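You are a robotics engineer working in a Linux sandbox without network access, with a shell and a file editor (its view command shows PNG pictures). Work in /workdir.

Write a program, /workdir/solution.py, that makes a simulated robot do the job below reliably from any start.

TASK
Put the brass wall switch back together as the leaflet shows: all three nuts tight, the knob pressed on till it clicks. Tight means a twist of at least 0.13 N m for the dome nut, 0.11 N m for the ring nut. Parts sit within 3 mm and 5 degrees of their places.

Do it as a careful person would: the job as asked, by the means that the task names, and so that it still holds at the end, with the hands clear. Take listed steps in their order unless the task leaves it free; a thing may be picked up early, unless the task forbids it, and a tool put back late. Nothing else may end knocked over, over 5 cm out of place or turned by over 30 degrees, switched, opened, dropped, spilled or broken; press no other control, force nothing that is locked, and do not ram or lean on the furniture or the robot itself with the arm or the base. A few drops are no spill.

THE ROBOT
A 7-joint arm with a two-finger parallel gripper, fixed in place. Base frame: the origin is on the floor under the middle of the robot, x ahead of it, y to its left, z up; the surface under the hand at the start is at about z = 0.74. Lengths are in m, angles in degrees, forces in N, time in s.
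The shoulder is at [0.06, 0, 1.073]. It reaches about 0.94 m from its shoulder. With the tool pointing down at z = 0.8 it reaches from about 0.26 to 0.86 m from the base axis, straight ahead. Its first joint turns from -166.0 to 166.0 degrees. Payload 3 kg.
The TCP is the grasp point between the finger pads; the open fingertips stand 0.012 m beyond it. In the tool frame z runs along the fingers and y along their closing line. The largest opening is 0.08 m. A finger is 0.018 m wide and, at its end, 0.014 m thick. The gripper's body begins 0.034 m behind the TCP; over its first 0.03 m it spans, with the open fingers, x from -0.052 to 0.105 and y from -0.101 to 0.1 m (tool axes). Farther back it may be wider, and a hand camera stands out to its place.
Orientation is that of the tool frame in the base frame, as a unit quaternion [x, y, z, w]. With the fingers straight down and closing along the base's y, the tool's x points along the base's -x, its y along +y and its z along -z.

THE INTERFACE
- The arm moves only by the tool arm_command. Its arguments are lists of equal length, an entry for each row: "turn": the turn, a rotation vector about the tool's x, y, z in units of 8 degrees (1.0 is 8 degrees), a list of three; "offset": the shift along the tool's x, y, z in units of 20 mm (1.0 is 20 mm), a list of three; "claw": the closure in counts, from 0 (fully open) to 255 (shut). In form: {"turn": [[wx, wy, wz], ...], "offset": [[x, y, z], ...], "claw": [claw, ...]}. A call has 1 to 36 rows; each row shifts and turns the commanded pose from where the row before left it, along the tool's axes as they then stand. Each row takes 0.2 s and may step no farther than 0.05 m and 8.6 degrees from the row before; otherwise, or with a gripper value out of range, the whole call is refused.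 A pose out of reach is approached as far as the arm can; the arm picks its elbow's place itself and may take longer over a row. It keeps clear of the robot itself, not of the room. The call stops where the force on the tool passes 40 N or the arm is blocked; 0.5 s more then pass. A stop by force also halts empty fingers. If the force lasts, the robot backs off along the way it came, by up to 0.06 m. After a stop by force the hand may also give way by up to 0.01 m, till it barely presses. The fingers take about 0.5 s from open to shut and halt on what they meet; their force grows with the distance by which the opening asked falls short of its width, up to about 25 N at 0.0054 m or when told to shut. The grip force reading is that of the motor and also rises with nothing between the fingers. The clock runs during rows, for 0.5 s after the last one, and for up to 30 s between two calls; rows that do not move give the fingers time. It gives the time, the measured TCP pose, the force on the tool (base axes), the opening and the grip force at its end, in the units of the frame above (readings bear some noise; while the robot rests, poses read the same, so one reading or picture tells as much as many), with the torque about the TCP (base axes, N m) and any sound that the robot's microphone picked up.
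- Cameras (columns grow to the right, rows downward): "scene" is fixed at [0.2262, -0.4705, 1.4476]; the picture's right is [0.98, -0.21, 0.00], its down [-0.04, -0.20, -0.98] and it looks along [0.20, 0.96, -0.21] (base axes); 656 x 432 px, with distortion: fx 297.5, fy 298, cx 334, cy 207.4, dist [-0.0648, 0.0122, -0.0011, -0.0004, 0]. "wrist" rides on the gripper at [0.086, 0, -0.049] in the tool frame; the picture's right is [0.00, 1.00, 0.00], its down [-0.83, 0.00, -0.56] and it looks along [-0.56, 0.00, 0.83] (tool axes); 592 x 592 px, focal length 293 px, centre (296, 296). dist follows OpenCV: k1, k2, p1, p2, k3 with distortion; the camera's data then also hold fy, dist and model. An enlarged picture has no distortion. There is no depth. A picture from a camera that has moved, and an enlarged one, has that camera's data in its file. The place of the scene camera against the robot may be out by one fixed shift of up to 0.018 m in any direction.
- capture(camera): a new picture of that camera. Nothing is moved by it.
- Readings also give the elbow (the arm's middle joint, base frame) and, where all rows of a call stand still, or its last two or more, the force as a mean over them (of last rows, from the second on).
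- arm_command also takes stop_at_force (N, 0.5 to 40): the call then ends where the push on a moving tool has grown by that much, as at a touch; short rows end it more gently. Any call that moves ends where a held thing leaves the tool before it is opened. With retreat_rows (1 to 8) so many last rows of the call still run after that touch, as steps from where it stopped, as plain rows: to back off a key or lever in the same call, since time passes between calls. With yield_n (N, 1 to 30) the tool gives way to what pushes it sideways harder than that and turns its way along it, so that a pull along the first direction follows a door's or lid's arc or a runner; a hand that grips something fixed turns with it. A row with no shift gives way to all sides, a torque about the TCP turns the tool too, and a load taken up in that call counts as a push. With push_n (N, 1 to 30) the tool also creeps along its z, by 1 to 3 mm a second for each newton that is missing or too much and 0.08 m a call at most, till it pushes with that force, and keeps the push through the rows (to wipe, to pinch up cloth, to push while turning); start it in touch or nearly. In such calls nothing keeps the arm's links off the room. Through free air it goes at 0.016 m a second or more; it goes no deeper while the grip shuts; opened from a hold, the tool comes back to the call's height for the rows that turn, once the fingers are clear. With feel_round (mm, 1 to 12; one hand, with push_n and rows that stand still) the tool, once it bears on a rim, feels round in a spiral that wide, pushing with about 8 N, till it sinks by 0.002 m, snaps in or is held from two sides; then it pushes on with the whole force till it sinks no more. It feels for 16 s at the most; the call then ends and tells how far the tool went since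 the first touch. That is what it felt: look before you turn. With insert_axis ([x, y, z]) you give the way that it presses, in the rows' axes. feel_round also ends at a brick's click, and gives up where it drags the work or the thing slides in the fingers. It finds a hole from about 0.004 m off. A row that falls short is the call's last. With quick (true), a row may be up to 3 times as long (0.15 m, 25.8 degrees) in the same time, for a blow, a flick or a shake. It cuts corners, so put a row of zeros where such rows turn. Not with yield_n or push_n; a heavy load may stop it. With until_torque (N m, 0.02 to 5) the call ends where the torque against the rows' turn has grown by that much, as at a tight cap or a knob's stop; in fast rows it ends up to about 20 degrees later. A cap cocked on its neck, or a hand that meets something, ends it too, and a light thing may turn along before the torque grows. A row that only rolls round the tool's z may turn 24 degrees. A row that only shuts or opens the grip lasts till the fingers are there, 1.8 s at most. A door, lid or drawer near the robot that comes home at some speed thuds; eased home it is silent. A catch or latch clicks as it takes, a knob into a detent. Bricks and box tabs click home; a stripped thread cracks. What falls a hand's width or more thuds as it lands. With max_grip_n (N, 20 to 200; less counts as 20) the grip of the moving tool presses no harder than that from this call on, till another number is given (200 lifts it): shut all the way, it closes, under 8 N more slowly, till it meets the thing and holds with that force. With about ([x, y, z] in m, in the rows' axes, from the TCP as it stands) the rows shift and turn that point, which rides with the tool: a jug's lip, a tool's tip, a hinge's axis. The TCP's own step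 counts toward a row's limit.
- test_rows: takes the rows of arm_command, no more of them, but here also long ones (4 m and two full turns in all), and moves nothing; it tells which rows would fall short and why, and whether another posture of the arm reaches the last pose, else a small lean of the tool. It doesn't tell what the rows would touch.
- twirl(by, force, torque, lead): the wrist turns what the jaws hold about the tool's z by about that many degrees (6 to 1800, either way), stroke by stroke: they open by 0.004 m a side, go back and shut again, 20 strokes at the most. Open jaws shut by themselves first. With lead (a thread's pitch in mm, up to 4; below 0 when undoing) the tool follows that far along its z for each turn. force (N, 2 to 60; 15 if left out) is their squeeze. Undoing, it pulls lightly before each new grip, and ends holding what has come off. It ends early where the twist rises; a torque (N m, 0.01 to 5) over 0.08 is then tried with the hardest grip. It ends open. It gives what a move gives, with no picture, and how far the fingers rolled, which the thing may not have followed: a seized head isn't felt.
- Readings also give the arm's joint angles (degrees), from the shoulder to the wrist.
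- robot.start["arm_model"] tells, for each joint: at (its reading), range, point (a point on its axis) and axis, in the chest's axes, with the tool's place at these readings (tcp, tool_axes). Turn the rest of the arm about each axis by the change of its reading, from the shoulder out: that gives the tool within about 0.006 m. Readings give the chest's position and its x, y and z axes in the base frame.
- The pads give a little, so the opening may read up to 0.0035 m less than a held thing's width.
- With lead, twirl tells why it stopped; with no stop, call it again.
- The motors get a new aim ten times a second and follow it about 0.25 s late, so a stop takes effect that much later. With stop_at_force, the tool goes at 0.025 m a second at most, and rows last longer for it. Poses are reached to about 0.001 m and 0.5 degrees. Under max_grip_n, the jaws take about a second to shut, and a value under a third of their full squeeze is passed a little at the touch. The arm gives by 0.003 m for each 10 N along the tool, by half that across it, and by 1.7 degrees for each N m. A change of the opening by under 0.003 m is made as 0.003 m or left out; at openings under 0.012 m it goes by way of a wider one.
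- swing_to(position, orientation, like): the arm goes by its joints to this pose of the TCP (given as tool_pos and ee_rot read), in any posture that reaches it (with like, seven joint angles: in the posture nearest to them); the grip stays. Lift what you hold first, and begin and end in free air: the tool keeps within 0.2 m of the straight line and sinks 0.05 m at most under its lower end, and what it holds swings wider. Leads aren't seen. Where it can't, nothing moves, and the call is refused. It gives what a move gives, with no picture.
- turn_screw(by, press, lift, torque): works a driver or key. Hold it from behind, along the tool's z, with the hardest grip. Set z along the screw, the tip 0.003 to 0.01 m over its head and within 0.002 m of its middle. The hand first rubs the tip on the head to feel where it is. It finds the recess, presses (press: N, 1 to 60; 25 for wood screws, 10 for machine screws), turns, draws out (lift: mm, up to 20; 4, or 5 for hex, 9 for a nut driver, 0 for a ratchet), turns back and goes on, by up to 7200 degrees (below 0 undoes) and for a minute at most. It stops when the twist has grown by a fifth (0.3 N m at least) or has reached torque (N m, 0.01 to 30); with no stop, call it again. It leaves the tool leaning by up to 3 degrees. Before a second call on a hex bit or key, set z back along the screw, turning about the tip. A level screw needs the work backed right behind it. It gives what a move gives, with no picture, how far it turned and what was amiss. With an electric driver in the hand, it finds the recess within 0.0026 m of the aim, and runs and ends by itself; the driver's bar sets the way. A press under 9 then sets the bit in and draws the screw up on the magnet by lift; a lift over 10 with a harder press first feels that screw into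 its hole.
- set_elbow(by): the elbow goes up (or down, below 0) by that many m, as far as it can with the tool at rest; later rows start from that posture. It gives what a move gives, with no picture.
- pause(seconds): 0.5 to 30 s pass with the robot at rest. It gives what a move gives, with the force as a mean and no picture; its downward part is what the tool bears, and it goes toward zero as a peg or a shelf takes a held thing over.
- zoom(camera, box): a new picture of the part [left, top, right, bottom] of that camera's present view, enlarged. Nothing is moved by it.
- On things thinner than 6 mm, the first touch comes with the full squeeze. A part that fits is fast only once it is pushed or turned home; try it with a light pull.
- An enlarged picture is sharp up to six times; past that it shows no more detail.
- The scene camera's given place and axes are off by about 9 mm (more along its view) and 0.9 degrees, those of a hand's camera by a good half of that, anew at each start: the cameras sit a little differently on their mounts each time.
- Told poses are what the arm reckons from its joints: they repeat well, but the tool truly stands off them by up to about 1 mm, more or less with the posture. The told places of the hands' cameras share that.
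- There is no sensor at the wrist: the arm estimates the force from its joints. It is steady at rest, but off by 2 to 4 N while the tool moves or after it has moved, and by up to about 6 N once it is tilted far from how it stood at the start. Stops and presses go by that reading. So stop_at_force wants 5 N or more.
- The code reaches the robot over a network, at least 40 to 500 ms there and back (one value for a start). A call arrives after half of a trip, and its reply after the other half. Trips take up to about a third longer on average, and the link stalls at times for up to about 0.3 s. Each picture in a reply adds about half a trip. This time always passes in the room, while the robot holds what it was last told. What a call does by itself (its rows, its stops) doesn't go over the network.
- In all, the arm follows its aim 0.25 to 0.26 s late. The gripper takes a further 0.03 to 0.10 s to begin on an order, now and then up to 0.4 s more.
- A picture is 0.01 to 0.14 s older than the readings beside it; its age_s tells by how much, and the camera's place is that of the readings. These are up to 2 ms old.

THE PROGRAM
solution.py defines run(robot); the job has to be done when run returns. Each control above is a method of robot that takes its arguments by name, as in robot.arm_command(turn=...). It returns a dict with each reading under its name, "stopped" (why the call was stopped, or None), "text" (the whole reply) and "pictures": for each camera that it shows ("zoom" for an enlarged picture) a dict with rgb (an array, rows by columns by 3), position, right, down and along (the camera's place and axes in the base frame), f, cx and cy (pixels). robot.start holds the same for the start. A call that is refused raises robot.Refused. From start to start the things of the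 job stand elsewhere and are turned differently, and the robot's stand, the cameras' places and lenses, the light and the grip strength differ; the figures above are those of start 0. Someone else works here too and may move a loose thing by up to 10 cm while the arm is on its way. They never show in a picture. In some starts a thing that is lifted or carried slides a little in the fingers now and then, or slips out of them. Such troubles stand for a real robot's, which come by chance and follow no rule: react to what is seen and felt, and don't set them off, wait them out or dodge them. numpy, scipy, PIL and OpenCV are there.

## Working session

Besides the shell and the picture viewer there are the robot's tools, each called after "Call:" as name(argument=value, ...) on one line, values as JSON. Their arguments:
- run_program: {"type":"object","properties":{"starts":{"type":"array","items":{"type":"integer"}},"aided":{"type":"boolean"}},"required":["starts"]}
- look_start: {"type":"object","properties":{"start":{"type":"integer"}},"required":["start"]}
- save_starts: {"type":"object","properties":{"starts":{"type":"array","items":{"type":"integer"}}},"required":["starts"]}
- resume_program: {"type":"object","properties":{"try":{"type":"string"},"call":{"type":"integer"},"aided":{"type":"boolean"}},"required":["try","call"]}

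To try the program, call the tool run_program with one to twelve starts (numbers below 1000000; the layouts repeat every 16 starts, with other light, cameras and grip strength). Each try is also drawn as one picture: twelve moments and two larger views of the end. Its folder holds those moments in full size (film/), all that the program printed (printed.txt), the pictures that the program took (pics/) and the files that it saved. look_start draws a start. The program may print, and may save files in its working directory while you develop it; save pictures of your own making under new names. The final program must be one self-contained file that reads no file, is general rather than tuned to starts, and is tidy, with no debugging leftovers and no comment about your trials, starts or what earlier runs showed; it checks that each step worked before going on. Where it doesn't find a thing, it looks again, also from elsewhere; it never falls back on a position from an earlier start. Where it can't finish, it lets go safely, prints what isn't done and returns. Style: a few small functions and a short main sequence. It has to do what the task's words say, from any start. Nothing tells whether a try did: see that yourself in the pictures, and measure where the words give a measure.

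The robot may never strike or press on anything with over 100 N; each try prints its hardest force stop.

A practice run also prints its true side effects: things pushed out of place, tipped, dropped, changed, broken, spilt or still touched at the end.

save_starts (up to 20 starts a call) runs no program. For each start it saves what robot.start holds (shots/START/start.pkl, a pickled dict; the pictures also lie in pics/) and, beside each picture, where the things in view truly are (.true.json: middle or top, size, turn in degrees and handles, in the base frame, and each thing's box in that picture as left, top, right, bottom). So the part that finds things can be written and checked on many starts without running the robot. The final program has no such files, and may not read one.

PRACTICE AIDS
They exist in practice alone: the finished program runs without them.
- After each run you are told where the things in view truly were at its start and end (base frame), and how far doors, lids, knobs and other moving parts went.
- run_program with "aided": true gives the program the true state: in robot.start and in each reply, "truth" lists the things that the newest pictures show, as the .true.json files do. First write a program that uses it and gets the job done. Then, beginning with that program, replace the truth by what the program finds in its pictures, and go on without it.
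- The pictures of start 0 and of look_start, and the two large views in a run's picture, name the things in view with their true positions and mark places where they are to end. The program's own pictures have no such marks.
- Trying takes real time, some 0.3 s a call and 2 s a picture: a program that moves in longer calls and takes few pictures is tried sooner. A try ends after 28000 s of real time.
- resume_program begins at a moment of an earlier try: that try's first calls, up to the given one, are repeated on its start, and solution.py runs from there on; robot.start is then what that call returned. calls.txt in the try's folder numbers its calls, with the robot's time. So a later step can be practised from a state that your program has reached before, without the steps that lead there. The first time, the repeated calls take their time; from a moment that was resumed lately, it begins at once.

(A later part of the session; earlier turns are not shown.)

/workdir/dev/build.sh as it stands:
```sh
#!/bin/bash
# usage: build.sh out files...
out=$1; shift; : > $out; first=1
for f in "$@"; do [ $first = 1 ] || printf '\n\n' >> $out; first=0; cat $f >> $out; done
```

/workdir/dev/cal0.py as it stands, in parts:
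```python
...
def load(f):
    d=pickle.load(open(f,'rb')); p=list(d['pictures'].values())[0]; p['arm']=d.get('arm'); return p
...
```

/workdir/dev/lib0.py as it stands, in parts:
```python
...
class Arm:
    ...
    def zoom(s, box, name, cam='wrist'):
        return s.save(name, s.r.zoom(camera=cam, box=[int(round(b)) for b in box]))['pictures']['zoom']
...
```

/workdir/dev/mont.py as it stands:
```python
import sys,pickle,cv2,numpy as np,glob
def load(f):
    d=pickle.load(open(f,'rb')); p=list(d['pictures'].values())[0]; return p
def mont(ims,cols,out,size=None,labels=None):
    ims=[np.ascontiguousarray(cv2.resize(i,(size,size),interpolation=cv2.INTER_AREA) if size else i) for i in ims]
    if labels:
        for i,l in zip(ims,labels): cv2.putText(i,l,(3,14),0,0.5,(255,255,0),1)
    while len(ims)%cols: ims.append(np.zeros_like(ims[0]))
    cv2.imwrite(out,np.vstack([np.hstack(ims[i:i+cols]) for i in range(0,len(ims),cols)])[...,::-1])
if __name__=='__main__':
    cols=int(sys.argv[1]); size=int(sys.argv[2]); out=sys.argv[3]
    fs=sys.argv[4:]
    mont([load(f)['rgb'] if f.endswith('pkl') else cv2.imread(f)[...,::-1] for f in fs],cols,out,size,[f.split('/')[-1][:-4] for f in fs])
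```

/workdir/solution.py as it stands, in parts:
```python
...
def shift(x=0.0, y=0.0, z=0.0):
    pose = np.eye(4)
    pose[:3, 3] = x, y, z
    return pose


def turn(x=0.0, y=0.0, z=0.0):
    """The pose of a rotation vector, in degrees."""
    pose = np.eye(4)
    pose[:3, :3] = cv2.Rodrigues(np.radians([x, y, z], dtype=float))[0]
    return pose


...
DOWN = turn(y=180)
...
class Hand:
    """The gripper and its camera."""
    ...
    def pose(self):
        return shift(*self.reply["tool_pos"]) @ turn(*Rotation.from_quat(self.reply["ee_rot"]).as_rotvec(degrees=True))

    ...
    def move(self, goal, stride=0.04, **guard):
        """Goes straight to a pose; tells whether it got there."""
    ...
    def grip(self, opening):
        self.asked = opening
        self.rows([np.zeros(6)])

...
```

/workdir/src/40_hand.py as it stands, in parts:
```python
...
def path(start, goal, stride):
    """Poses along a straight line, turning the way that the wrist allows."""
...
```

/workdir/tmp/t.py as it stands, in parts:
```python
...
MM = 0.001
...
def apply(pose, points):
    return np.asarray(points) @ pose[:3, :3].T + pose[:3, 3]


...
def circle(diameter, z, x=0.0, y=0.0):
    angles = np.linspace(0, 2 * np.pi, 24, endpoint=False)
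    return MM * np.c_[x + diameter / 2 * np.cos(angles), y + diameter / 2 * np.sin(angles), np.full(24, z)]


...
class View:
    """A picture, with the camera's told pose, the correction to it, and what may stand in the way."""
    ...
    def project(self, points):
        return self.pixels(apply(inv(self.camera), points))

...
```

Call:
run_program(starts=[1,2,3,4,5,6,7,8,9,10,12,13])

```text
start 1: the program ran to its end; ended at 80 s after 45 calls; force stops 0; side effects: none; picture: runs/016_start1/film.png
truly, at the start (base frame, m): switch grid middle [0.33, 0.497, 0.744], turned -133.0 degrees; rocker switch middle [0.422, 0.698, 0.759], turned -70.0 degrees; rocker switch middle [0.476, 0.41, 0.759], turned -60.0 degrees; dimmer module middle [0.406, 0.316, 0.766], turned -149.0 degrees; pilot lamp middle [0.657, 0.251, 0.759], turned 23.0 degrees; brass cover plate middle [0.854, 0.21, 0.746], turned 26.0 degrees; dome nut middle [0.353, 0.356, 0.747], turned -17.0 degrees; dome nut middle [0.807, 0.324, 0.747], turned -41.0 degrees; ring nut middle [0.685, 0.348, 0.744], turned 49.0 degrees; dimmer knob middle [0.547, 0.325, 0.75], turned -65.0 degrees
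truly, at the end (base frame, m): switch grid middle [0.33, 0.497, 0.744], turned -133.0 degrees; rocker switch middle [0.422, 0.698, 0.759], turned -70.0 degrees; rocker switch middle [0.476, 0.41, 0.759], turned -60.0 degrees; dimmer module middle [0.406, 0.316, 0.766], turned -149.0 degrees; pilot lamp middle [0.657, 0.251, 0.759], turned 23.0 degrees; brass cover plate middle [0.854, 0.21, 0.746], turned 26.0 degrees; dome nut middle [0.353, 0.356, 0.747], turned -17.0 degrees; dome nut middle [0.807, 0.324, 0.747], turned -41.0 degrees; ring nut middle [0.685, 0.348, 0.744], turned 49.0 degrees; dimmer knob middle [0.547, 0.325, 0.75], turned -65.0 degrees; leaflet middle [0.727, 0.6, 0.873], turned -45.0 degrees
mount [ 0.45 -2.31  0.86 -0.13 -0.25 -0.03] [0.3 0.7 0.3 0.2]
mount [ 0.21 -1.87  0.52 -0.09 -0.16 -0.19] [0.4 0.7 0.4 0.2 0.4 0.5 0.4 0.6]
[0.7413 0.7411 0.7414 0.7415]
time 79.6 120

start 2: the program ran to its end; ended at 80 s after 45 calls; force stops 0; side effects: none; picture: runs/016_start2/film.png
truly, at the start (base frame, m): switch grid middle [0.276, 0.772, 0.744], turned 152.0 degrees; rocker switch middle [0.277, 0.452, 0.759], turned 127.0 degrees; rocker switch middle [0.304, 0.517, 0.759], turned -91.0 degrees; dimmer module middle [0.369, 0.363, 0.766], turned -129.0 degrees; pilot lamp middle [0.482, 0.282, 0.759], turned 84.0 degrees; brass cover plate middle [0.665, 0.206, 0.746], turned 70.0 degrees; dome nut middle [0.599, 0.377, 0.747], turned -120.0 degrees; dome nut middle [0.564, 0.541, 0.747], turned 142.0 degrees; ring nut middle [0.656, 0.421, 0.744], turned -105.0 degrees; dimmer knob middle [0.425, 0.422, 0.75], turned 30.0 degrees
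truly, at the end (base frame, m): switch grid middle [0.276, 0.772, 0.744], turned 152.0 degrees; rocker switch middle [0.277, 0.452, 0.759], turned 127.0 degrees; rocker switch middle [0.304, 0.517, 0.759], turned -91.0 degrees; dimmer module middle [0.369, 0.363, 0.766], turned -129.0 degrees; pilot lamp middle [0.482, 0.282, 0.759], turned 84.0 degrees; brass cover plate middle [0.665, 0.206, 0.746], turned 70.0 degrees; dome nut middle [0.599, 0.377, 0.747], turned -120.0 degrees; dome nut middle [0.564, 0.541, 0.747], turned 142.0 degrees; ring nut middle [0.656, 0.421, 0.744], turned -105.0 degrees; dimmer knob middle [0.425, 0.422, 0.75], turned 30.0 degrees; leaflet middle [0.605, 0.687, 0.873], turned -45.0 degrees
mount [-6.32 -3.99  5.64 -0.12 -0.53  0.08] [0.4 0.7 0.5 0.1]
mount [-6.05 -3.11  6.02  0.01 -0.48 -0.19] [0.4 0.8 0.5 0.2 1.  1.5 2.1 0.6]
[0.7422 0.7422 0.7422 0.7422]
time 79.7 115

start 3: the program ran to its end; ended at 84 s after 45 calls; force stops 0; side effects: none; picture: runs/016_start3/film.png
truly, at the start (base frame, m): switch grid middle [0.784, 0.164, 0.744], turned 48.0 degrees; rocker switch middle [0.7, 0.31, 0.759], turned 138.0 degrees; rocker switch middle [0.658, 0.062, 0.759], turned -123.0 degrees; dimmer module middle [0.569, 0.091, 0.766], turned 97.0 degrees; pilot lamp middle [0.675, -0.241, 0.759], turned -153.0 degrees; brass cover plate middle [0.832, -0.247, 0.746], turned -87.0 degrees; dome nut middle [0.549, 0.0, 0.747], turned 133.0 degrees; dome nut middle [0.631, -0.17, 0.747], turned -70.0 degrees; dimmer knob middle [0.674, -0.087, 0.75], turned 34.0 degrees
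truly, at the end (base frame, m): switch grid middle [0.784, 0.164, 0.744], turned 48.0 degrees; rocker switch middle [0.7, 0.31, 0.759], turned 138.0 degrees; rocker switch middle [0.658, 0.062, 0.759], turned -123.0 degrees; dimmer module middle [0.569, 0.091, 0.766], turned 97.0 degrees; pilot lamp middle [0.675, -0.241, 0.759], turned -153.0 degrees; brass cover plate middle [0.832, -0.247, 0.746], turned -87.0 degrees; dome nut middle [0.549, 0.0, 0.747], turned 133.0 degrees; dome nut middle [0.631, -0.17, 0.747], turned -70.0 degrees; ring nut middle [0.852, 0.024, 0.744], turned 5.0 degrees; dimmer knob middle [0.674, -0.087, 0.75], turned 34.0 degrees; leaflet middle [0.989, -0.04, 0.873], turned -90.0 degrees
mount [-4.58  2.65 -6.25 -0.01  0.02 -0.38] [0.2 0.7 0.2 0.2]
mount [-2.85  2.72 -6.43  0.   -0.44  0.08] [0.3 0.7 0.4 0.5 0.5 0.4 0.5 0.6]
[0.7409 0.7406 0.7409 0.7411]
time 84.1 124

start 4: the program ran to its end; ended at 82 s after 45 calls; force stops 0; side effects: none; picture: runs/016_start4/film.png
truly, at the start (base frame, m): switch grid middle [0.397, 0.627, 0.744], turned 137.0 degrees; rocker switch middle [0.196, 0.535, 0.759], turned -61.0 degrees; rocker switch middle [0.51, 0.159, 0.759], turned 9.0 degrees; dimmer module middle [0.351, 0.35, 0.766], turned -141.0 degrees; pilot lamp middle [0.579, 0.465, 0.759], turned 70.0 degrees; brass cover plate middle [0.601, 0.178, 0.746], turned 138.0 degrees; dome nut middle [0.456, 0.19, 0.747], turned -87.0 degrees; dome nut middle [0.66, 0.277, 0.747], turned -114.0 degrees; ring nut middle [0.521, 0.3, 0.744], turned -107.0 degrees; dimmer knob middle [0.836, 0.161, 0.75], turned -20.0 degrees
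truly, at the end (base frame, m): switch grid middle [0.397, 0.627, 0.744], turned 137.0 degrees; rocker switch middle [0.196, 0.535, 0.759], turned -61.0 degrees; rocker switch middle [0.51, 0.159, 0.759], turned 9.0 degrees; dimmer module middle [0.351, 0.35, 0.766], turned -141.0 degrees; pilot lamp middle [0.579, 0.465, 0.759], turned 70.0 degrees; brass cover plate middle [0.601, 0.178, 0.746], turned 138.0 degrees; dome nut middle [0.456, 0.19, 0.747], turned -87.0 degrees; dome nut middle [0.66, 0.277, 0.747], turned -114.0 degrees; ring nut middle [0.521, 0.3, 0.744], turned -107.0 degrees; dimmer knob middle [0.836, 0.161, 0.75], turned -20.0 degrees; leaflet middle [0.692, 0.565, 0.873], turned -45.0 degrees
mount [-3.98  1.22 -9.46 -0.8   0.38 -0.21] [0.1 0.5 0.4 0.1]
mount [-2.38  1.25 -9.3  -0.78  0.04 -0.01] [0.2 0.5 0.6 0.2 0.4 0.5 1.9 0.2]
[0.7415 0.7416 0.7415 0.7415]
time 82.0 113

start 5: the program ran to its end; ended at 98 s after 45 calls; force stops 0; side effects: none; picture: runs/016_start5/film.png
truly, at the start (base frame, m): switch grid middle [0.449, 0.706, 0.744], turned -59.0 degrees; rocker switch middle [0.375, 0.616, 0.759], turned -22.0 degrees; rocker switch middle [0.382, 0.404, 0.759], turned 154.0 degrees; dimmer module middle [0.614, 0.555, 0.766], turned -43.0 degrees; pilot lamp middle [0.48, 0.452, 0.759], turned 148.0 degrees; brass cover plate middle [0.841, 0.273, 0.746], turned -15.0 degrees; dome nut middle [0.557, 0.62, 0.747], turned 17.0 degrees; dome nut middle [0.706, 0.374, 0.747], turned -32.0 degrees; ring nut middle [0.765, 0.385, 0.744], turned 161.0 degrees; dimmer knob middle [0.76, 0.451, 0.75], turned -75.0 degrees
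truly, at the end (base frame, m): switch grid middle [0.449, 0.706, 0.744], turned -59.0 degrees; rocker switch middle [0.375, 0.616, 0.759], turned -22.0 degrees; rocker switch middle [0.382, 0.404, 0.759], turned 154.0 degrees; dimmer module middle [0.614, 0.555, 0.766], turned -43.0 degrees; pilot lamp middle [0.48, 0.452, 0.759], turned 148.0 degrees; brass cover plate middle [0.841, 0.273, 0.746], turned -15.0 degrees; dome nut middle [0.557, 0.62, 0.747], turned 17.0 degrees; dome nut middle [0.706, 0.374, 0.747], turned -32.0 degrees; ring nut middle [0.765, 0.385, 0.744], turned 161.0 degrees; dimmer knob middle [0.76, 0.451, 0.75], turned -75.0 degrees; leaflet middle [0.763, 0.635, 0.873], turned -45.0 degrees
mount [ 6.06 -4.01  9.72 -0.38  0.16  0.09] [0.1 0.3 0.2 0.1]
mount [ 5.74 -2.66  9.99 -0.17  0.16  0.22] [0.3 0.5 0.1 0.2 0.6 0.6 0.6 0.8]
[0.741  0.741  0.7409 0.741 ]
time 97.2 139

start 6: the program ran to its end; ended at 78 s after 45 calls; force stops 0; side effects: none; picture: runs/016_start6/film.png
truly, at the start (base frame, m): switch grid middle [0.397, 0.656, 0.744], turned -75.0 degrees; rocker switch middle [0.197, 0.636, 0.759], turned 96.0 degrees; rocker switch middle [0.461, 0.375, 0.759], turned 111.0 degrees; dimmer module middle [0.53, 0.565, 0.766], turned 137.0 degrees; pilot lamp middle [0.41, 0.426, 0.759], turned 62.0 degrees; brass cover plate middle [0.715, 0.312, 0.746], turned 48.0 degrees; dome nut middle [0.626, 0.448, 0.747], turned 30.0 degrees; dome nut middle [0.71, 0.193, 0.747], turned -68.0 degrees; ring nut middle [0.342, 0.46, 0.744], turned -10.0 degrees; dimmer knob middle [0.592, 0.329, 0.75], turned -122.0 degrees
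truly, at the end (base frame, m): switch grid middle [0.397, 0.656, 0.744], turned -75.0 degrees; rocker switch middle [0.197, 0.636, 0.759], turned 96.0 degrees; rocker switch middle [0.461, 0.375, 0.759], turned 111.0 degrees; dimmer module middle [0.53, 0.565, 0.766], turned 137.0 degrees; pilot lamp middle [0.41, 0.426, 0.759], turned 62.0 degrees; brass cover plate middle [0.715, 0.312, 0.746], turned 48.0 degrees; dome nut middle [0.626, 0.448, 0.747], turned 30.0 degrees; dome nut middle [0.71, 0.193, 0.747], turned -68.0 degrees; ring nut middle [0.342, 0.46, 0.744], turned -10.0 degrees; dimmer knob middle [0.592, 0.329, 0.75], turned -122.0 degrees; leaflet middle [0.692, 0.635, 0.873], turned -45.0 degrees
mount [ 7.09  1.59  6.04  0.02 -0.5   0.04] [0.2 0.5 0.2 0.2]
mount [ 9.33  2.39  5.69  0.09 -1.3   0.95] [0.5 0.6 0.5 1.1 3.2 0.9 0.5 0.4]
[0.7404 0.7404 0.741  0.7409]
time 78.3 124

start 7: the program ran to its end; ended at 91 s after 45 calls; force stops 0; side effects: none; picture: runs/016_start7/film.png
truly, at the start (base frame, m): switch grid middle [0.216, 0.585, 0.744], turned -64.0 degrees; rocker switch middle [0.393, 0.462, 0.759], turned 49.0 degrees; rocker switch middle [0.476, 0.309, 0.759], turned 93.0 degrees; dimmer module middle [0.464, 0.391, 0.766], turned 144.0 degrees; pilot lamp middle [0.672, 0.416, 0.759], turned 36.0 degrees; brass cover plate middle [0.718, 0.237, 0.746], turned -38.0 degrees; dome nut middle [0.577, 0.266, 0.747], turned 105.0 degrees; dome nut middle [0.403, 0.317, 0.747], turned 165.0 degrees; ring nut middle [0.467, 0.244, 0.744], turned 94.0 degrees; dimmer knob middle [0.55, 0.552, 0.75], turned 135.0 degrees; leaflet middle [0.638, 0.683, 0.873], turned -44.0 degrees
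truly, at the end (base frame, m): switch grid middle [0.216, 0.585, 0.744], turned -64.0 degrees; rocker switch middle [0.393, 0.462, 0.759], turned 49.0 degrees; rocker switch middle [0.476, 0.309, 0.759], turned 93.0 degrees; dimmer module middle [0.464, 0.391, 0.766], turned 144.0 degrees; pilot lamp middle [0.672, 0.416, 0.759], turned 36.0 degrees; brass cover plate middle [0.718, 0.237, 0.746], turned -38.0 degrees; dome nut middle [0.577, 0.266, 0.747], turned 105.0 degrees; dome nut middle [0.403, 0.317, 0.747], turned 165.0 degrees; ring nut middle [0.467, 0.244, 0.744], turned 94.0 degrees; dimmer knob middle [0.55, 0.552, 0.75], turned 135.0 degrees; leaflet middle [0.638, 0.683, 0.873], turned -44.0 degrees
mount [  0.73   0.47 -14.9   -0.27   0.11   0.42] [0.3 0.2 0.3 0.1]
mount [  0.27   1.32 -15.05  -0.17   0.19   0.4 ] [0.3 0.3 0.3 0.2 0.2 0.5 0.7 0.4]
[0.7418 0.7417 0.7419 0.742 ]
time 90.2 138

start 8: the program ran to its end; ended at 99 s after 45 calls; force stops 0; side effects: none; picture: runs/016_start8/film.png
truly, at the start (base frame, m): switch grid middle [0.4, 0.754, 0.744], turned -84.0 degrees; rocker switch middle [0.313, 0.64, 0.759], turned -8.0 degrees; rocker switch middle [0.39, 0.493, 0.759], turned 27.0 degrees; dimmer module middle [0.465, 0.444, 0.766], turned 6.0 degrees; pilot lamp middle [0.51, 0.598, 0.759], turned -58.0 degrees; brass cover plate middle [0.758, 0.278, 0.746], turned -101.0 degrees; dome nut middle [0.681, 0.519, 0.747], turned -135.0 degrees; dome nut middle [0.471, 0.368, 0.747], turned 43.0 degrees; ring nut middle [0.577, 0.352, 0.744], turned 89.0 degrees; dimmer knob middle [0.558, 0.277, 0.75], turned 103.0 degrees
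truly, at the end (base frame, m): switch grid middle [0.4, 0.754, 0.744], turned -84.0 degrees; rocker switch middle [0.313, 0.64, 0.759], turned -8.0 degrees; rocker switch middle [0.39, 0.493, 0.759], turned 27.0 degrees; dimmer module middle [0.465, 0.444, 0.766], turned 6.0 degrees; pilot lamp middle [0.51, 0.598, 0.759], turned -58.0 degrees; brass cover plate middle [0.758, 0.278, 0.746], turned -101.0 degrees; dome nut middle [0.681, 0.519, 0.747], turned -135.0 degrees; dome nut middle [0.471, 0.368, 0.747], turned 43.0 degrees; ring nut middle [0.577, 0.352, 0.744], turned 89.0 degrees; dimmer knob middle [0.558, 0.277, 0.75], turned 103.0 degrees; leaflet middle [0.763, 0.636, 0.873], turned -45.0 degrees
mount [ 0.61 -4.41 -7.02 -0.11  0.24 -0.56] [0.1 0.3 0.1 0.1]
mount [ 0.68 -3.34 -6.5   0.08  0.31 -0.81] [0.2 0.4 0.1 0.2 1.  0.2 0.4 0.3]
[0.7414 0.7415 0.7417 0.7417]
time 98.5 136

start 9: the program ran to its end; ended at 95 s after 45 calls; force stops 0; side effects: none; picture: runs/016_start9/film.png
truly, at the start (base frame, m): switch grid middle [0.395, 0.668, 0.744], turned 27.0 degrees; rocker switch middle [0.221, 0.666, 0.759], turned 124.0 degrees; rocker switch middle [0.41, 0.394, 0.759], turned 163.0 degrees; dimmer module middle [0.267, 0.539, 0.766], turned 48.0 degrees; pilot lamp middle [0.455, 0.589, 0.759], turned 9.0 degrees; brass cover plate middle [0.7, 0.143, 0.746], turned -41.0 degrees; dome nut middle [0.562, 0.525, 0.747], turned 160.0 degrees; dome nut middle [0.543, 0.316, 0.747], turned -109.0 degrees; ring nut middle [0.411, 0.292, 0.744], turned -1.0 degrees; dimmer knob middle [0.785, 0.327, 0.75], turned -53.0 degrees
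truly, at the end (base frame, m): switch grid middle [0.395, 0.668, 0.744], turned 27.0 degrees; rocker switch middle [0.221, 0.666, 0.759], turned 124.0 degrees; rocker switch middle [0.41, 0.394, 0.759], turned 163.0 degrees; dimmer module middle [0.267, 0.539, 0.766], turned 48.0 degrees; pilot lamp middle [0.455, 0.589, 0.759], turned 9.0 degrees; brass cover plate middle [0.7, 0.143, 0.746], turned -41.0 degrees; dome nut middle [0.562, 0.525, 0.747], turned 160.0 degrees; dome nut middle [0.543, 0.316, 0.747], turned -109.0 degrees; ring nut middle [0.411, 0.292, 0.744], turned -1.0 degrees; dimmer knob middle [0.785, 0.327, 0.75], turned -53.0 degrees; leaflet middle [0.727, 0.6, 0.873], turned -45.0 degrees
mount [-1.74  0.38 -7.19 -0.23 -0.13  0.58] [0.4 0.5 0.2 0.1]
mount [-2.16  1.11 -7.2  -0.13 -0.07  0.63] [0.4 0.5 0.2 0.1 0.5 1.3 0.4 1.3]
[0.7414 0.7413 0.741  0.7412]
time 93.8 125

start 10: the program ran to its end; ended at 92 s after 45 calls; force stops 0; side effects: none; picture: runs/016_start10/film.png
truly, at the start (base frame, m): switch grid middle [0.479, 0.631, 0.744], turned -49.0 degrees; rocker switch middle [0.465, 0.458, 0.759], turned -158.0 degrees; rocker switch middle [0.35, 0.461, 0.759], turned 86.0 degrees; dimmer module middle [0.74, 0.425, 0.766], turned 9.0 degrees; pilot lamp middle [0.416, 0.409, 0.759], turned -144.0 degrees; brass cover plate middle [0.867, 0.192, 0.746], turned 137.0 degrees; dome nut middle [0.634, 0.274, 0.747], turned 38.0 degrees; dome nut middle [0.752, 0.274, 0.747], turned 25.0 degrees; ring nut middle [0.545, 0.392, 0.744], turned -111.0 degrees; dimmer knob middle [0.697, 0.233, 0.75], turned 152.0 degrees
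truly, at the end (base frame, m): switch grid middle [0.479, 0.631, 0.744], turned -49.0 degrees; rocker switch middle [0.465, 0.458, 0.759], turned -158.0 degrees; rocker switch middle [0.35, 0.461, 0.759], turned 86.0 degrees; dimmer module middle [0.74, 0.425, 0.766], turned 9.0 degrees; pilot lamp middle [0.416, 0.409, 0.759], turned -144.0 degrees; brass cover plate middle [0.867, 0.192, 0.746], turned 137.0 degrees; dome nut middle [0.634, 0.274, 0.747], turned 38.0 degrees; dome nut middle [0.752, 0.274, 0.747], turned 25.0 degrees; ring nut middle [0.545, 0.392, 0.744], turned -111.0 degrees; dimmer knob middle [0.697, 0.233, 0.75], turned 152.0 degrees; leaflet middle [0.798, 0.6, 0.873], turned -45.0 degrees
mount [ 0.56 -4.8   1.78  0.02  0.32 -0.04] [0.3 0.7 0.4 0.2]
mount [ 0.42 -4.43  2.06  0.1   0.24  0.28] [0.3 0.7 0.5 0.2 0.5 0.5 2.2 1.6]
[0.741  0.7409 0.7411 0.7412]
time 91.3 119

start 12: the program ran to its end; ended at 98 s after 49 calls; force stops 0; side effects: none; picture: runs/016_start12/film.png
truly, at the start (base frame, m): switch grid middle [0.231, 0.68, 0.744], turned 37.0 degrees; rocker switch middle [0.341, 0.575, 0.759], turned -63.0 degrees; rocker switch middle [0.294, 0.36, 0.759], turned -161.0 degrees; dimmer module middle [0.405, 0.387, 0.766], turned 112.0 degrees; pilot lamp middle [0.562, 0.282, 0.759], turned -60.0 degrees; brass cover plate middle [0.756, 0.284, 0.746], turned 174.0 degrees; dome nut middle [0.575, 0.103, 0.747], turned -65.0 degrees; dome nut middle [0.334, 0.482, 0.747], turned -90.0 degrees; ring nut middle [0.376, 0.46, 0.744], turned -169.0 degrees; dimmer knob middle [0.545, 0.15, 0.75], turned -125.0 degrees
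truly, at the end (base frame, m): switch grid middle [0.231, 0.68, 0.744], turned 37.0 degrees; rocker switch middle [0.341, 0.575, 0.759], turned -63.0 degrees; rocker switch middle [0.294, 0.36, 0.759], turned -161.0 degrees; dimmer module middle [0.405, 0.387, 0.766], turned 112.0 degrees; pilot lamp middle [0.562, 0.282, 0.759], turned -60.0 degrees; brass cover plate middle [0.756, 0.284, 0.746], turned 174.0 degrees; dome nut middle [0.575, 0.103, 0.747], turned -65.0 degrees; dome nut middle [0.334, 0.482, 0.747], turned -90.0 degrees; ring nut middle [0.376, 0.46, 0.744], turned -169.0 degrees; dimmer knob middle [0.545, 0.15, 0.75], turned -125.0 degrees; leaflet middle [0.588, 0.621, 0.873], turned -43.0 degrees
mount [ 1.05  1.22  2.74 -0.25  0.26  0.05] [0.2 0.5 0.5 0.1]
mount [ 2.22  1.    2.78 -0.27  0.17 -0.29] [0.2 0.5 0.6 0.1 0.4 0.3 0.2 0.4]
[0.7414 0.7414 0.7413 0.7414]
time 97.5 140

start 13: the program ran to its end; ended at 96 s after 45 calls; force stops 0; side effects: none; picture: runs/016_start13/film.png
truly, at the start (base frame, m): switch grid middle [0.264, 0.753, 0.744], turned 131.0 degrees; rocker switch middle [0.425, 0.599, 0.759], turned 106.0 degrees; rocker switch middle [0.465, 0.19, 0.759], turned 32.0 degrees; dimmer module middle [0.168, 0.536, 0.766], turned -179.0 degrees; pilot lamp middle [0.394, 0.374, 0.759], turned -24.0 degrees; brass cover plate middle [0.642, 0.231, 0.746], turned 134.0 degrees; dome nut middle [0.441, 0.348, 0.747], turned -155.0 degrees; dome nut middle [0.531, 0.122, 0.747], turned -1.0 degrees; ring nut middle [0.428, 0.249, 0.744], turned 49.0 degrees; dimmer knob middle [0.547, 0.376, 0.75], turned -145.0 degrees
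truly, at the end (base frame, m): switch grid middle [0.264, 0.753, 0.744], turned 131.0 degrees; rocker switch middle [0.425, 0.599, 0.759], turned 106.0 degrees; rocker switch middle [0.465, 0.19, 0.759], turned 32.0 degrees; dimmer module middle [0.168, 0.536, 0.766], turned -179.0 degrees; pilot lamp middle [0.394, 0.374, 0.759], turned -24.0 degrees; brass cover plate middle [0.642, 0.231, 0.746], turned 134.0 degrees; dome nut middle [0.441, 0.348, 0.747], turned -155.0 degrees; ring nut middle [0.428, 0.249, 0.744], turned 49.0 degrees; dimmer knob middle [0.547, 0.376, 0.75], turned -145.0 degrees; leaflet middle [0.621, 0.627, 0.873], turned -44.0 degrees
mount [-1.49 -5.05 -2.22  0.07 -0.41  0.18] [0.2 0.4 0.1 0.1]
mount [-2.32 -4.02 -2.01  0.22  0.01 -0.59] [0.3 0.7 0.7 0.6 0.4 0.5 1.7 0.7]
[0.7413 0.7413 0.741  0.741 ]
time 95.2 127
```

Call:
run_program(starts=[14,15])

```text
start 14: the program ran to its end; ended at 98 s after 45 calls; force stops 0; side effects: none; picture: runs/017_start14/film.png
truly, at the start (base frame, m): switch grid middle [0.419, 0.706, 0.744], turned 142.0 degrees; rocker switch middle [0.264, 0.62, 0.759], turned 67.0 degrees; rocker switch middle [0.387, 0.548, 0.759], turned 44.0 degrees; dimmer module middle [0.442, 0.473, 0.766], turned 104.0 degrees; pilot lamp middle [0.613, 0.217, 0.759], turned -40.0 degrees; brass cover plate middle [0.726, 0.33, 0.746], turned 122.0 degrees; dome nut middle [0.558, 0.361, 0.747], turned -10.0 degrees; dome nut middle [0.563, 0.28, 0.747], turned 38.0 degrees; ring nut middle [0.48, 0.41, 0.744], turned -158.0 degrees; dimmer knob middle [0.465, 0.334, 0.75], turned -157.0 degrees
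truly, at the end (base frame, m): switch grid middle [0.419, 0.706, 0.744], turned 142.0 degrees; rocker switch middle [0.264, 0.62, 0.759], turned 67.0 degrees; rocker switch middle [0.387, 0.548, 0.759], turned 44.0 degrees; dimmer module middle [0.442, 0.473, 0.766], turned 104.0 degrees; pilot lamp middle [0.613, 0.217, 0.759], turned -40.0 degrees; brass cover plate middle [0.726, 0.33, 0.746], turned 122.0 degrees; dome nut middle [0.558, 0.361, 0.747], turned -10.0 degrees; dome nut middle [0.563, 0.28, 0.747], turned 38.0 degrees; ring nut middle [0.48, 0.41, 0.744], turned -158.0 degrees; dimmer knob middle [0.465, 0.334, 0.75], turned -157.0 degrees; leaflet middle [0.707, 0.678, 0.873], turned -47.0 degrees
mount [-1.62  3.12 -6.11  0.3  -0.2   0.3 ] [0.2 0.3 0.1 0.1]
mount [-0.96  3.75 -5.75  0.43 -0.27  0.21] [0.2 0.3 0.1 0.1 0.3 0.2 0.3 0.2]
[0.7414 0.7413 0.7413 0.7413]
time 97.0 79

start 15: the program ran to its end; ended at 79 s after 45 calls; force stops 0; side effects: none; picture: runs/017_start15/film.png
truly, at the start (base frame, m): switch grid middle [0.317, 0.642, 0.744], turned -18.0 degrees; rocker switch middle [0.412, 0.771, 0.759], turned 160.0 degrees; rocker switch middle [0.455, 0.414, 0.759], turned 180.0 degrees; dimmer module middle [0.66, 0.526, 0.766], turned 141.0 degrees; pilot lamp middle [0.596, 0.222, 0.759], turned -14.0 degrees; brass cover plate middle [0.717, 0.345, 0.746], turned 62.0 degrees; dome nut middle [0.606, 0.407, 0.747], turned -95.0 degrees; dome nut middle [0.401, 0.517, 0.747], turned 122.0 degrees; ring nut middle [0.54, 0.294, 0.744], turned -8.0 degrees; dimmer knob middle [0.473, 0.495, 0.75], turned -102.0 degrees
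truly, at the end (base frame, m): switch grid middle [0.317, 0.642, 0.744], turned -18.0 degrees; rocker switch middle [0.412, 0.771, 0.759], turned 160.0 degrees; rocker switch middle [0.455, 0.414, 0.759], turned 180.0 degrees; dimmer module middle [0.66, 0.526, 0.766], turned 141.0 degrees; pilot lamp middle [0.596, 0.222, 0.759], turned -14.0 degrees; brass cover plate middle [0.717, 0.345, 0.746], turned 62.0 degrees; dome nut middle [0.606, 0.407, 0.747], turned -95.0 degrees; dome nut middle [0.401, 0.517, 0.747], turned 122.0 degrees; ring nut middle [0.54, 0.294, 0.744], turned -8.0 degrees; dimmer knob middle [0.473, 0.495, 0.75], turned -102.0 degrees; leaflet middle [0.692, 0.706, 0.873], turned -45.0 degrees
mount [ 1.54  0.8  -5.26  0.12 -0.37  0.12] [0.4 0.5 0.3 0.1]
mount [ 0.91  2.52 -5.05  0.38 -0.03 -0.48] [0.6 0.4 0.4 0.7 0.4 0.6 0.7]
[0.7413 0.7413 0.7415 0.7417]
time 79.2 68
```

```bash
cd /workdir; cat > dev/c2.py <<'E'
def run(robot):
    import pickle
    np.set_printoptions(precision=4, suppress=True, linewidth=160)
    hand = Hand(robot) if 'wrist' in robot.start['pictures'] else None
    B = shift(0.4873, 0.4321, 0.74) @ turn(z=-45.1)
    def touch(T, tag):
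        hand.move(shift(z=0.10) @ T); hand.move(shift(z=0.006) @ T); zs = []
        for k in range(2):
            hand.move(shift(z=-0.006) @ T, 0.0005, stop_at_force=6); zs.append(hand.pose[2, 3] - T[2, 3]); hand.move(shift(z=0.004) @ T)
        print(tag, np.array(zs) * 1000); hand.move(shift(z=0.10) @ T)
    hand.grip(0.041)
    touch(B @ shift(z=0.054) @ DOWN, 'rim')
    hand.grip(0.0)
    touch(B @ shift(0.02, -0.12, 0.012) @ turn(z=90) @ DOWN, 'table')
    touch(B @ shift(0.17, -0.10, 0.012) @ turn(z=90) @ DOWN, 'table')
    hand.grip(0.03)
    sc = robot.start['pictures']['scene']; R = np.c_[sc['right'], sc['down'], sc['along']]
    P = np.array([0.42, 0.1, 1.15]); ray = P - sc['position']; b = np.degrees(np.arctan2(ray[1], ray[0]))
    for k, tilt in ((-90, 1), (0, 1), (90, 1)):
        T = shift(*P) @ turn(z=b + k) @ DOWN
        hand.move(shift(z=1.2 - hand.aim[2, 3]) @ hand.aim); hand.move(shift(z=0.1) @ T)
        q = (hand.pose[:3, 3] + [0, 0, .08] - sc['position']) @ R; u = np.array([sc['cx'], sc['cy']]) + sc['f'] * q[:2] / q[2]
        robot.zoom(camera='scene', box=[int(v) for v in (*(u - 75), *(u + 75))]); print(hand.reply['tool_pos'], hand.reply['ee_rot'])
E
dev/build.sh solution.py src/[0-5]* dev/c2.py
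```

```text
(no output)
```

Call:
run_program(starts=[0])

```text
start 0: the program ran to its end; ended at 60 s after 33 calls; force stops 0; side effects: none; picture: runs/018_start0/film.png
truly, at the start (base frame, m): switch grid middle [0.227, 0.677, 0.744], turned 51.0 degrees; rocker switch middle [0.3, 0.531, 0.759], turned 118.0 degrees; rocker switch middle [0.308, 0.387, 0.759], turned -137.0 degrees; dimmer module middle [0.551, 0.47, 0.766], turned -57.0 degrees; pilot lamp middle [0.38, 0.591, 0.759], turned 115.0 degrees; brass cover plate middle [0.719, 0.221, 0.746], turned 36.0 degrees; dome nut middle [0.365, 0.44, 0.747], turned 166.0 degrees; dome nut middle [0.279, 0.448, 0.747], turned 37.0 degrees; ring nut middle [0.596, 0.348, 0.744], turned -143.0 degrees; dimmer knob middle [0.566, 0.188, 0.75], turned 117.0 degrees
truly, at the end (base frame, m): switch grid middle [0.227, 0.677, 0.744], turned 51.0 degrees; rocker switch middle [0.3, 0.531, 0.759], turned 118.0 degrees; rocker switch middle [0.308, 0.387, 0.759], turned -137.0 degrees; dimmer module middle [0.551, 0.47, 0.766], turned -57.0 degrees; pilot lamp middle [0.38, 0.591, 0.759], turned 115.0 degrees; brass cover plate middle [0.719, 0.221, 0.746], turned 36.0 degrees; dome nut middle [0.365, 0.44, 0.747], turned 166.0 degrees; dome nut middle [0.279, 0.448, 0.747], turned 37.0 degrees; ring nut middle [0.596, 0.348, 0.744], turned -143.0 degrees; dimmer knob middle [0.566, 0.188, 0.75], turned 117.0 degrees
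rim [1.4 1.4]
table [0.4 0.4]
table [0.5 0.3]
[0.4189, 0.1005, 1.2496] [0.163, 0.987, 0.002, 0.0]
[0.419, 0.1, 1.2504] [-0.581, 0.814, 0.0, 0.002]
[0.4188, 0.1004, 1.2502] [0.987, -0.163, 0.001, 0.0]
```

```bash
cd /workdir; cat > dev/t2.py <<'E'
import json,glob
from scipy.spatial.transform import Rotation as R_
poses=[([0.4189, 0.1005, 1.2496],[0.163, 0.987, 0.002, 0.0]),([0.419, 0.1, 1.2504],[-0.581, 0.814, 0.0, 0.002]),([0.4188, 0.1004, 1.2502],[0.987, -0.163, 0.001, 0.0])]
ims=[]
for f,(p,q) in zip(sorted(glob.glob('runs/018_start0/pics/*zoom.png')),poses):
    j=json.load(open(f[:-3]+'json')); im=cv2.imread(f); j['rgb']=im[...,::-1]
    v=View(j,np.eye(4)); T=shift(*p); T[:3,:3]=R_.from_quat(q).as_matrix()
    # grid in the plane through the TCP facing the camera
    ax=np.argmin(abs(T[:3,:2].T@v.told[:3,2]))
    for a in range(-120,121,20):
        for z in range(-160,21,20):
            P=np.zeros(3);P[ax]=a*MM;P[2]=z*MM
            u=v.project(apply(T,P)); cv2.circle(im,tuple(u.round().astype(int)),3 if a==0 and z==0 else 1,(0,0,255),-1)
    ims.append(im); print(im.shape,ax)
cv2.imwrite('tmp/hand.png',np.hstack(ims))
E
dev/build.sh tmp/t.py src/[0-3]* dev/t2.py; python3 tmp/t.py
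```

```text
(437, 656, 3) 0
(437, 656, 3) 1
(437, 656, 3) 0
```

View /workdir/tmp/hand.png

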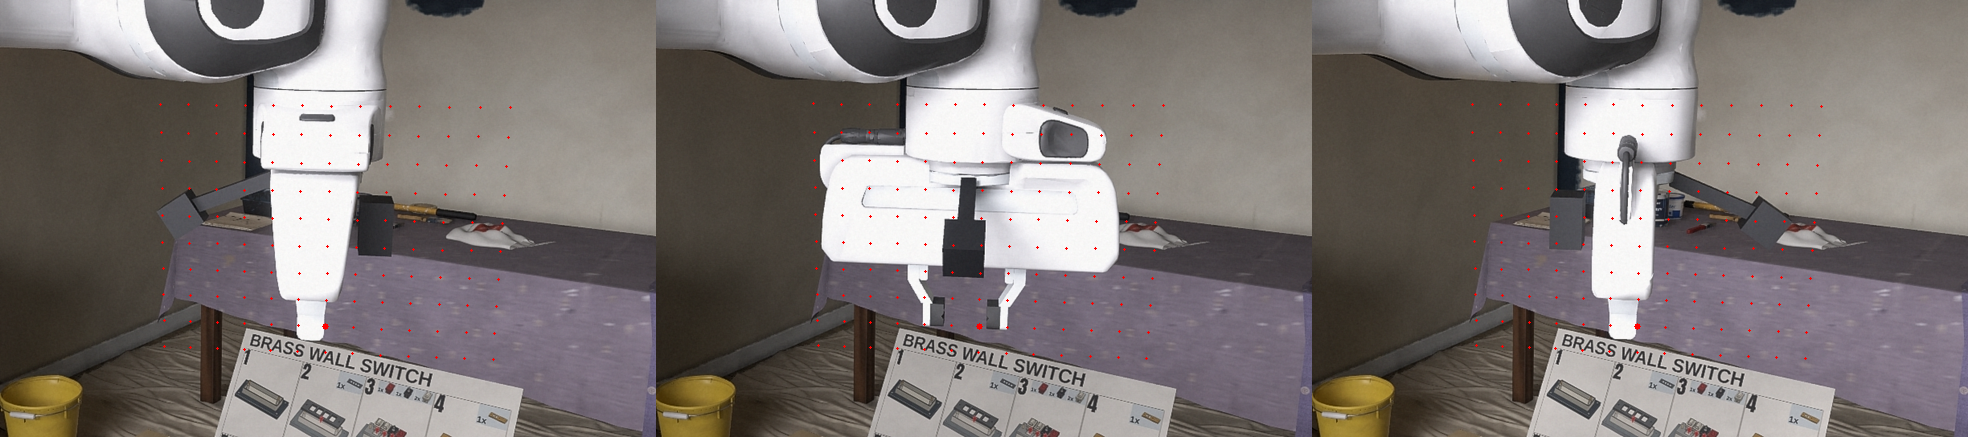

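```bash
cd /workdir; mkdir -p data; for d in runs/015_start* runs/016_start* runs/017_start*; do s=${d##*start}; cp $d/data.pkl data/$s.pkl; done; python3 - <<'E'
import pickle,sys; sys.path.insert(0,'dev')
from mont import mont
d=pickle.load(open('data/5.pkl','rb'))
mont([p['rgb'] for p in d['survey'][:6]]+[p['rgb'] for p in d['cal'][1::3]][:2]+[d['cal'][6]['rgb']],3,'tmp/m.png',520)
E
```

```text
(no output)
```

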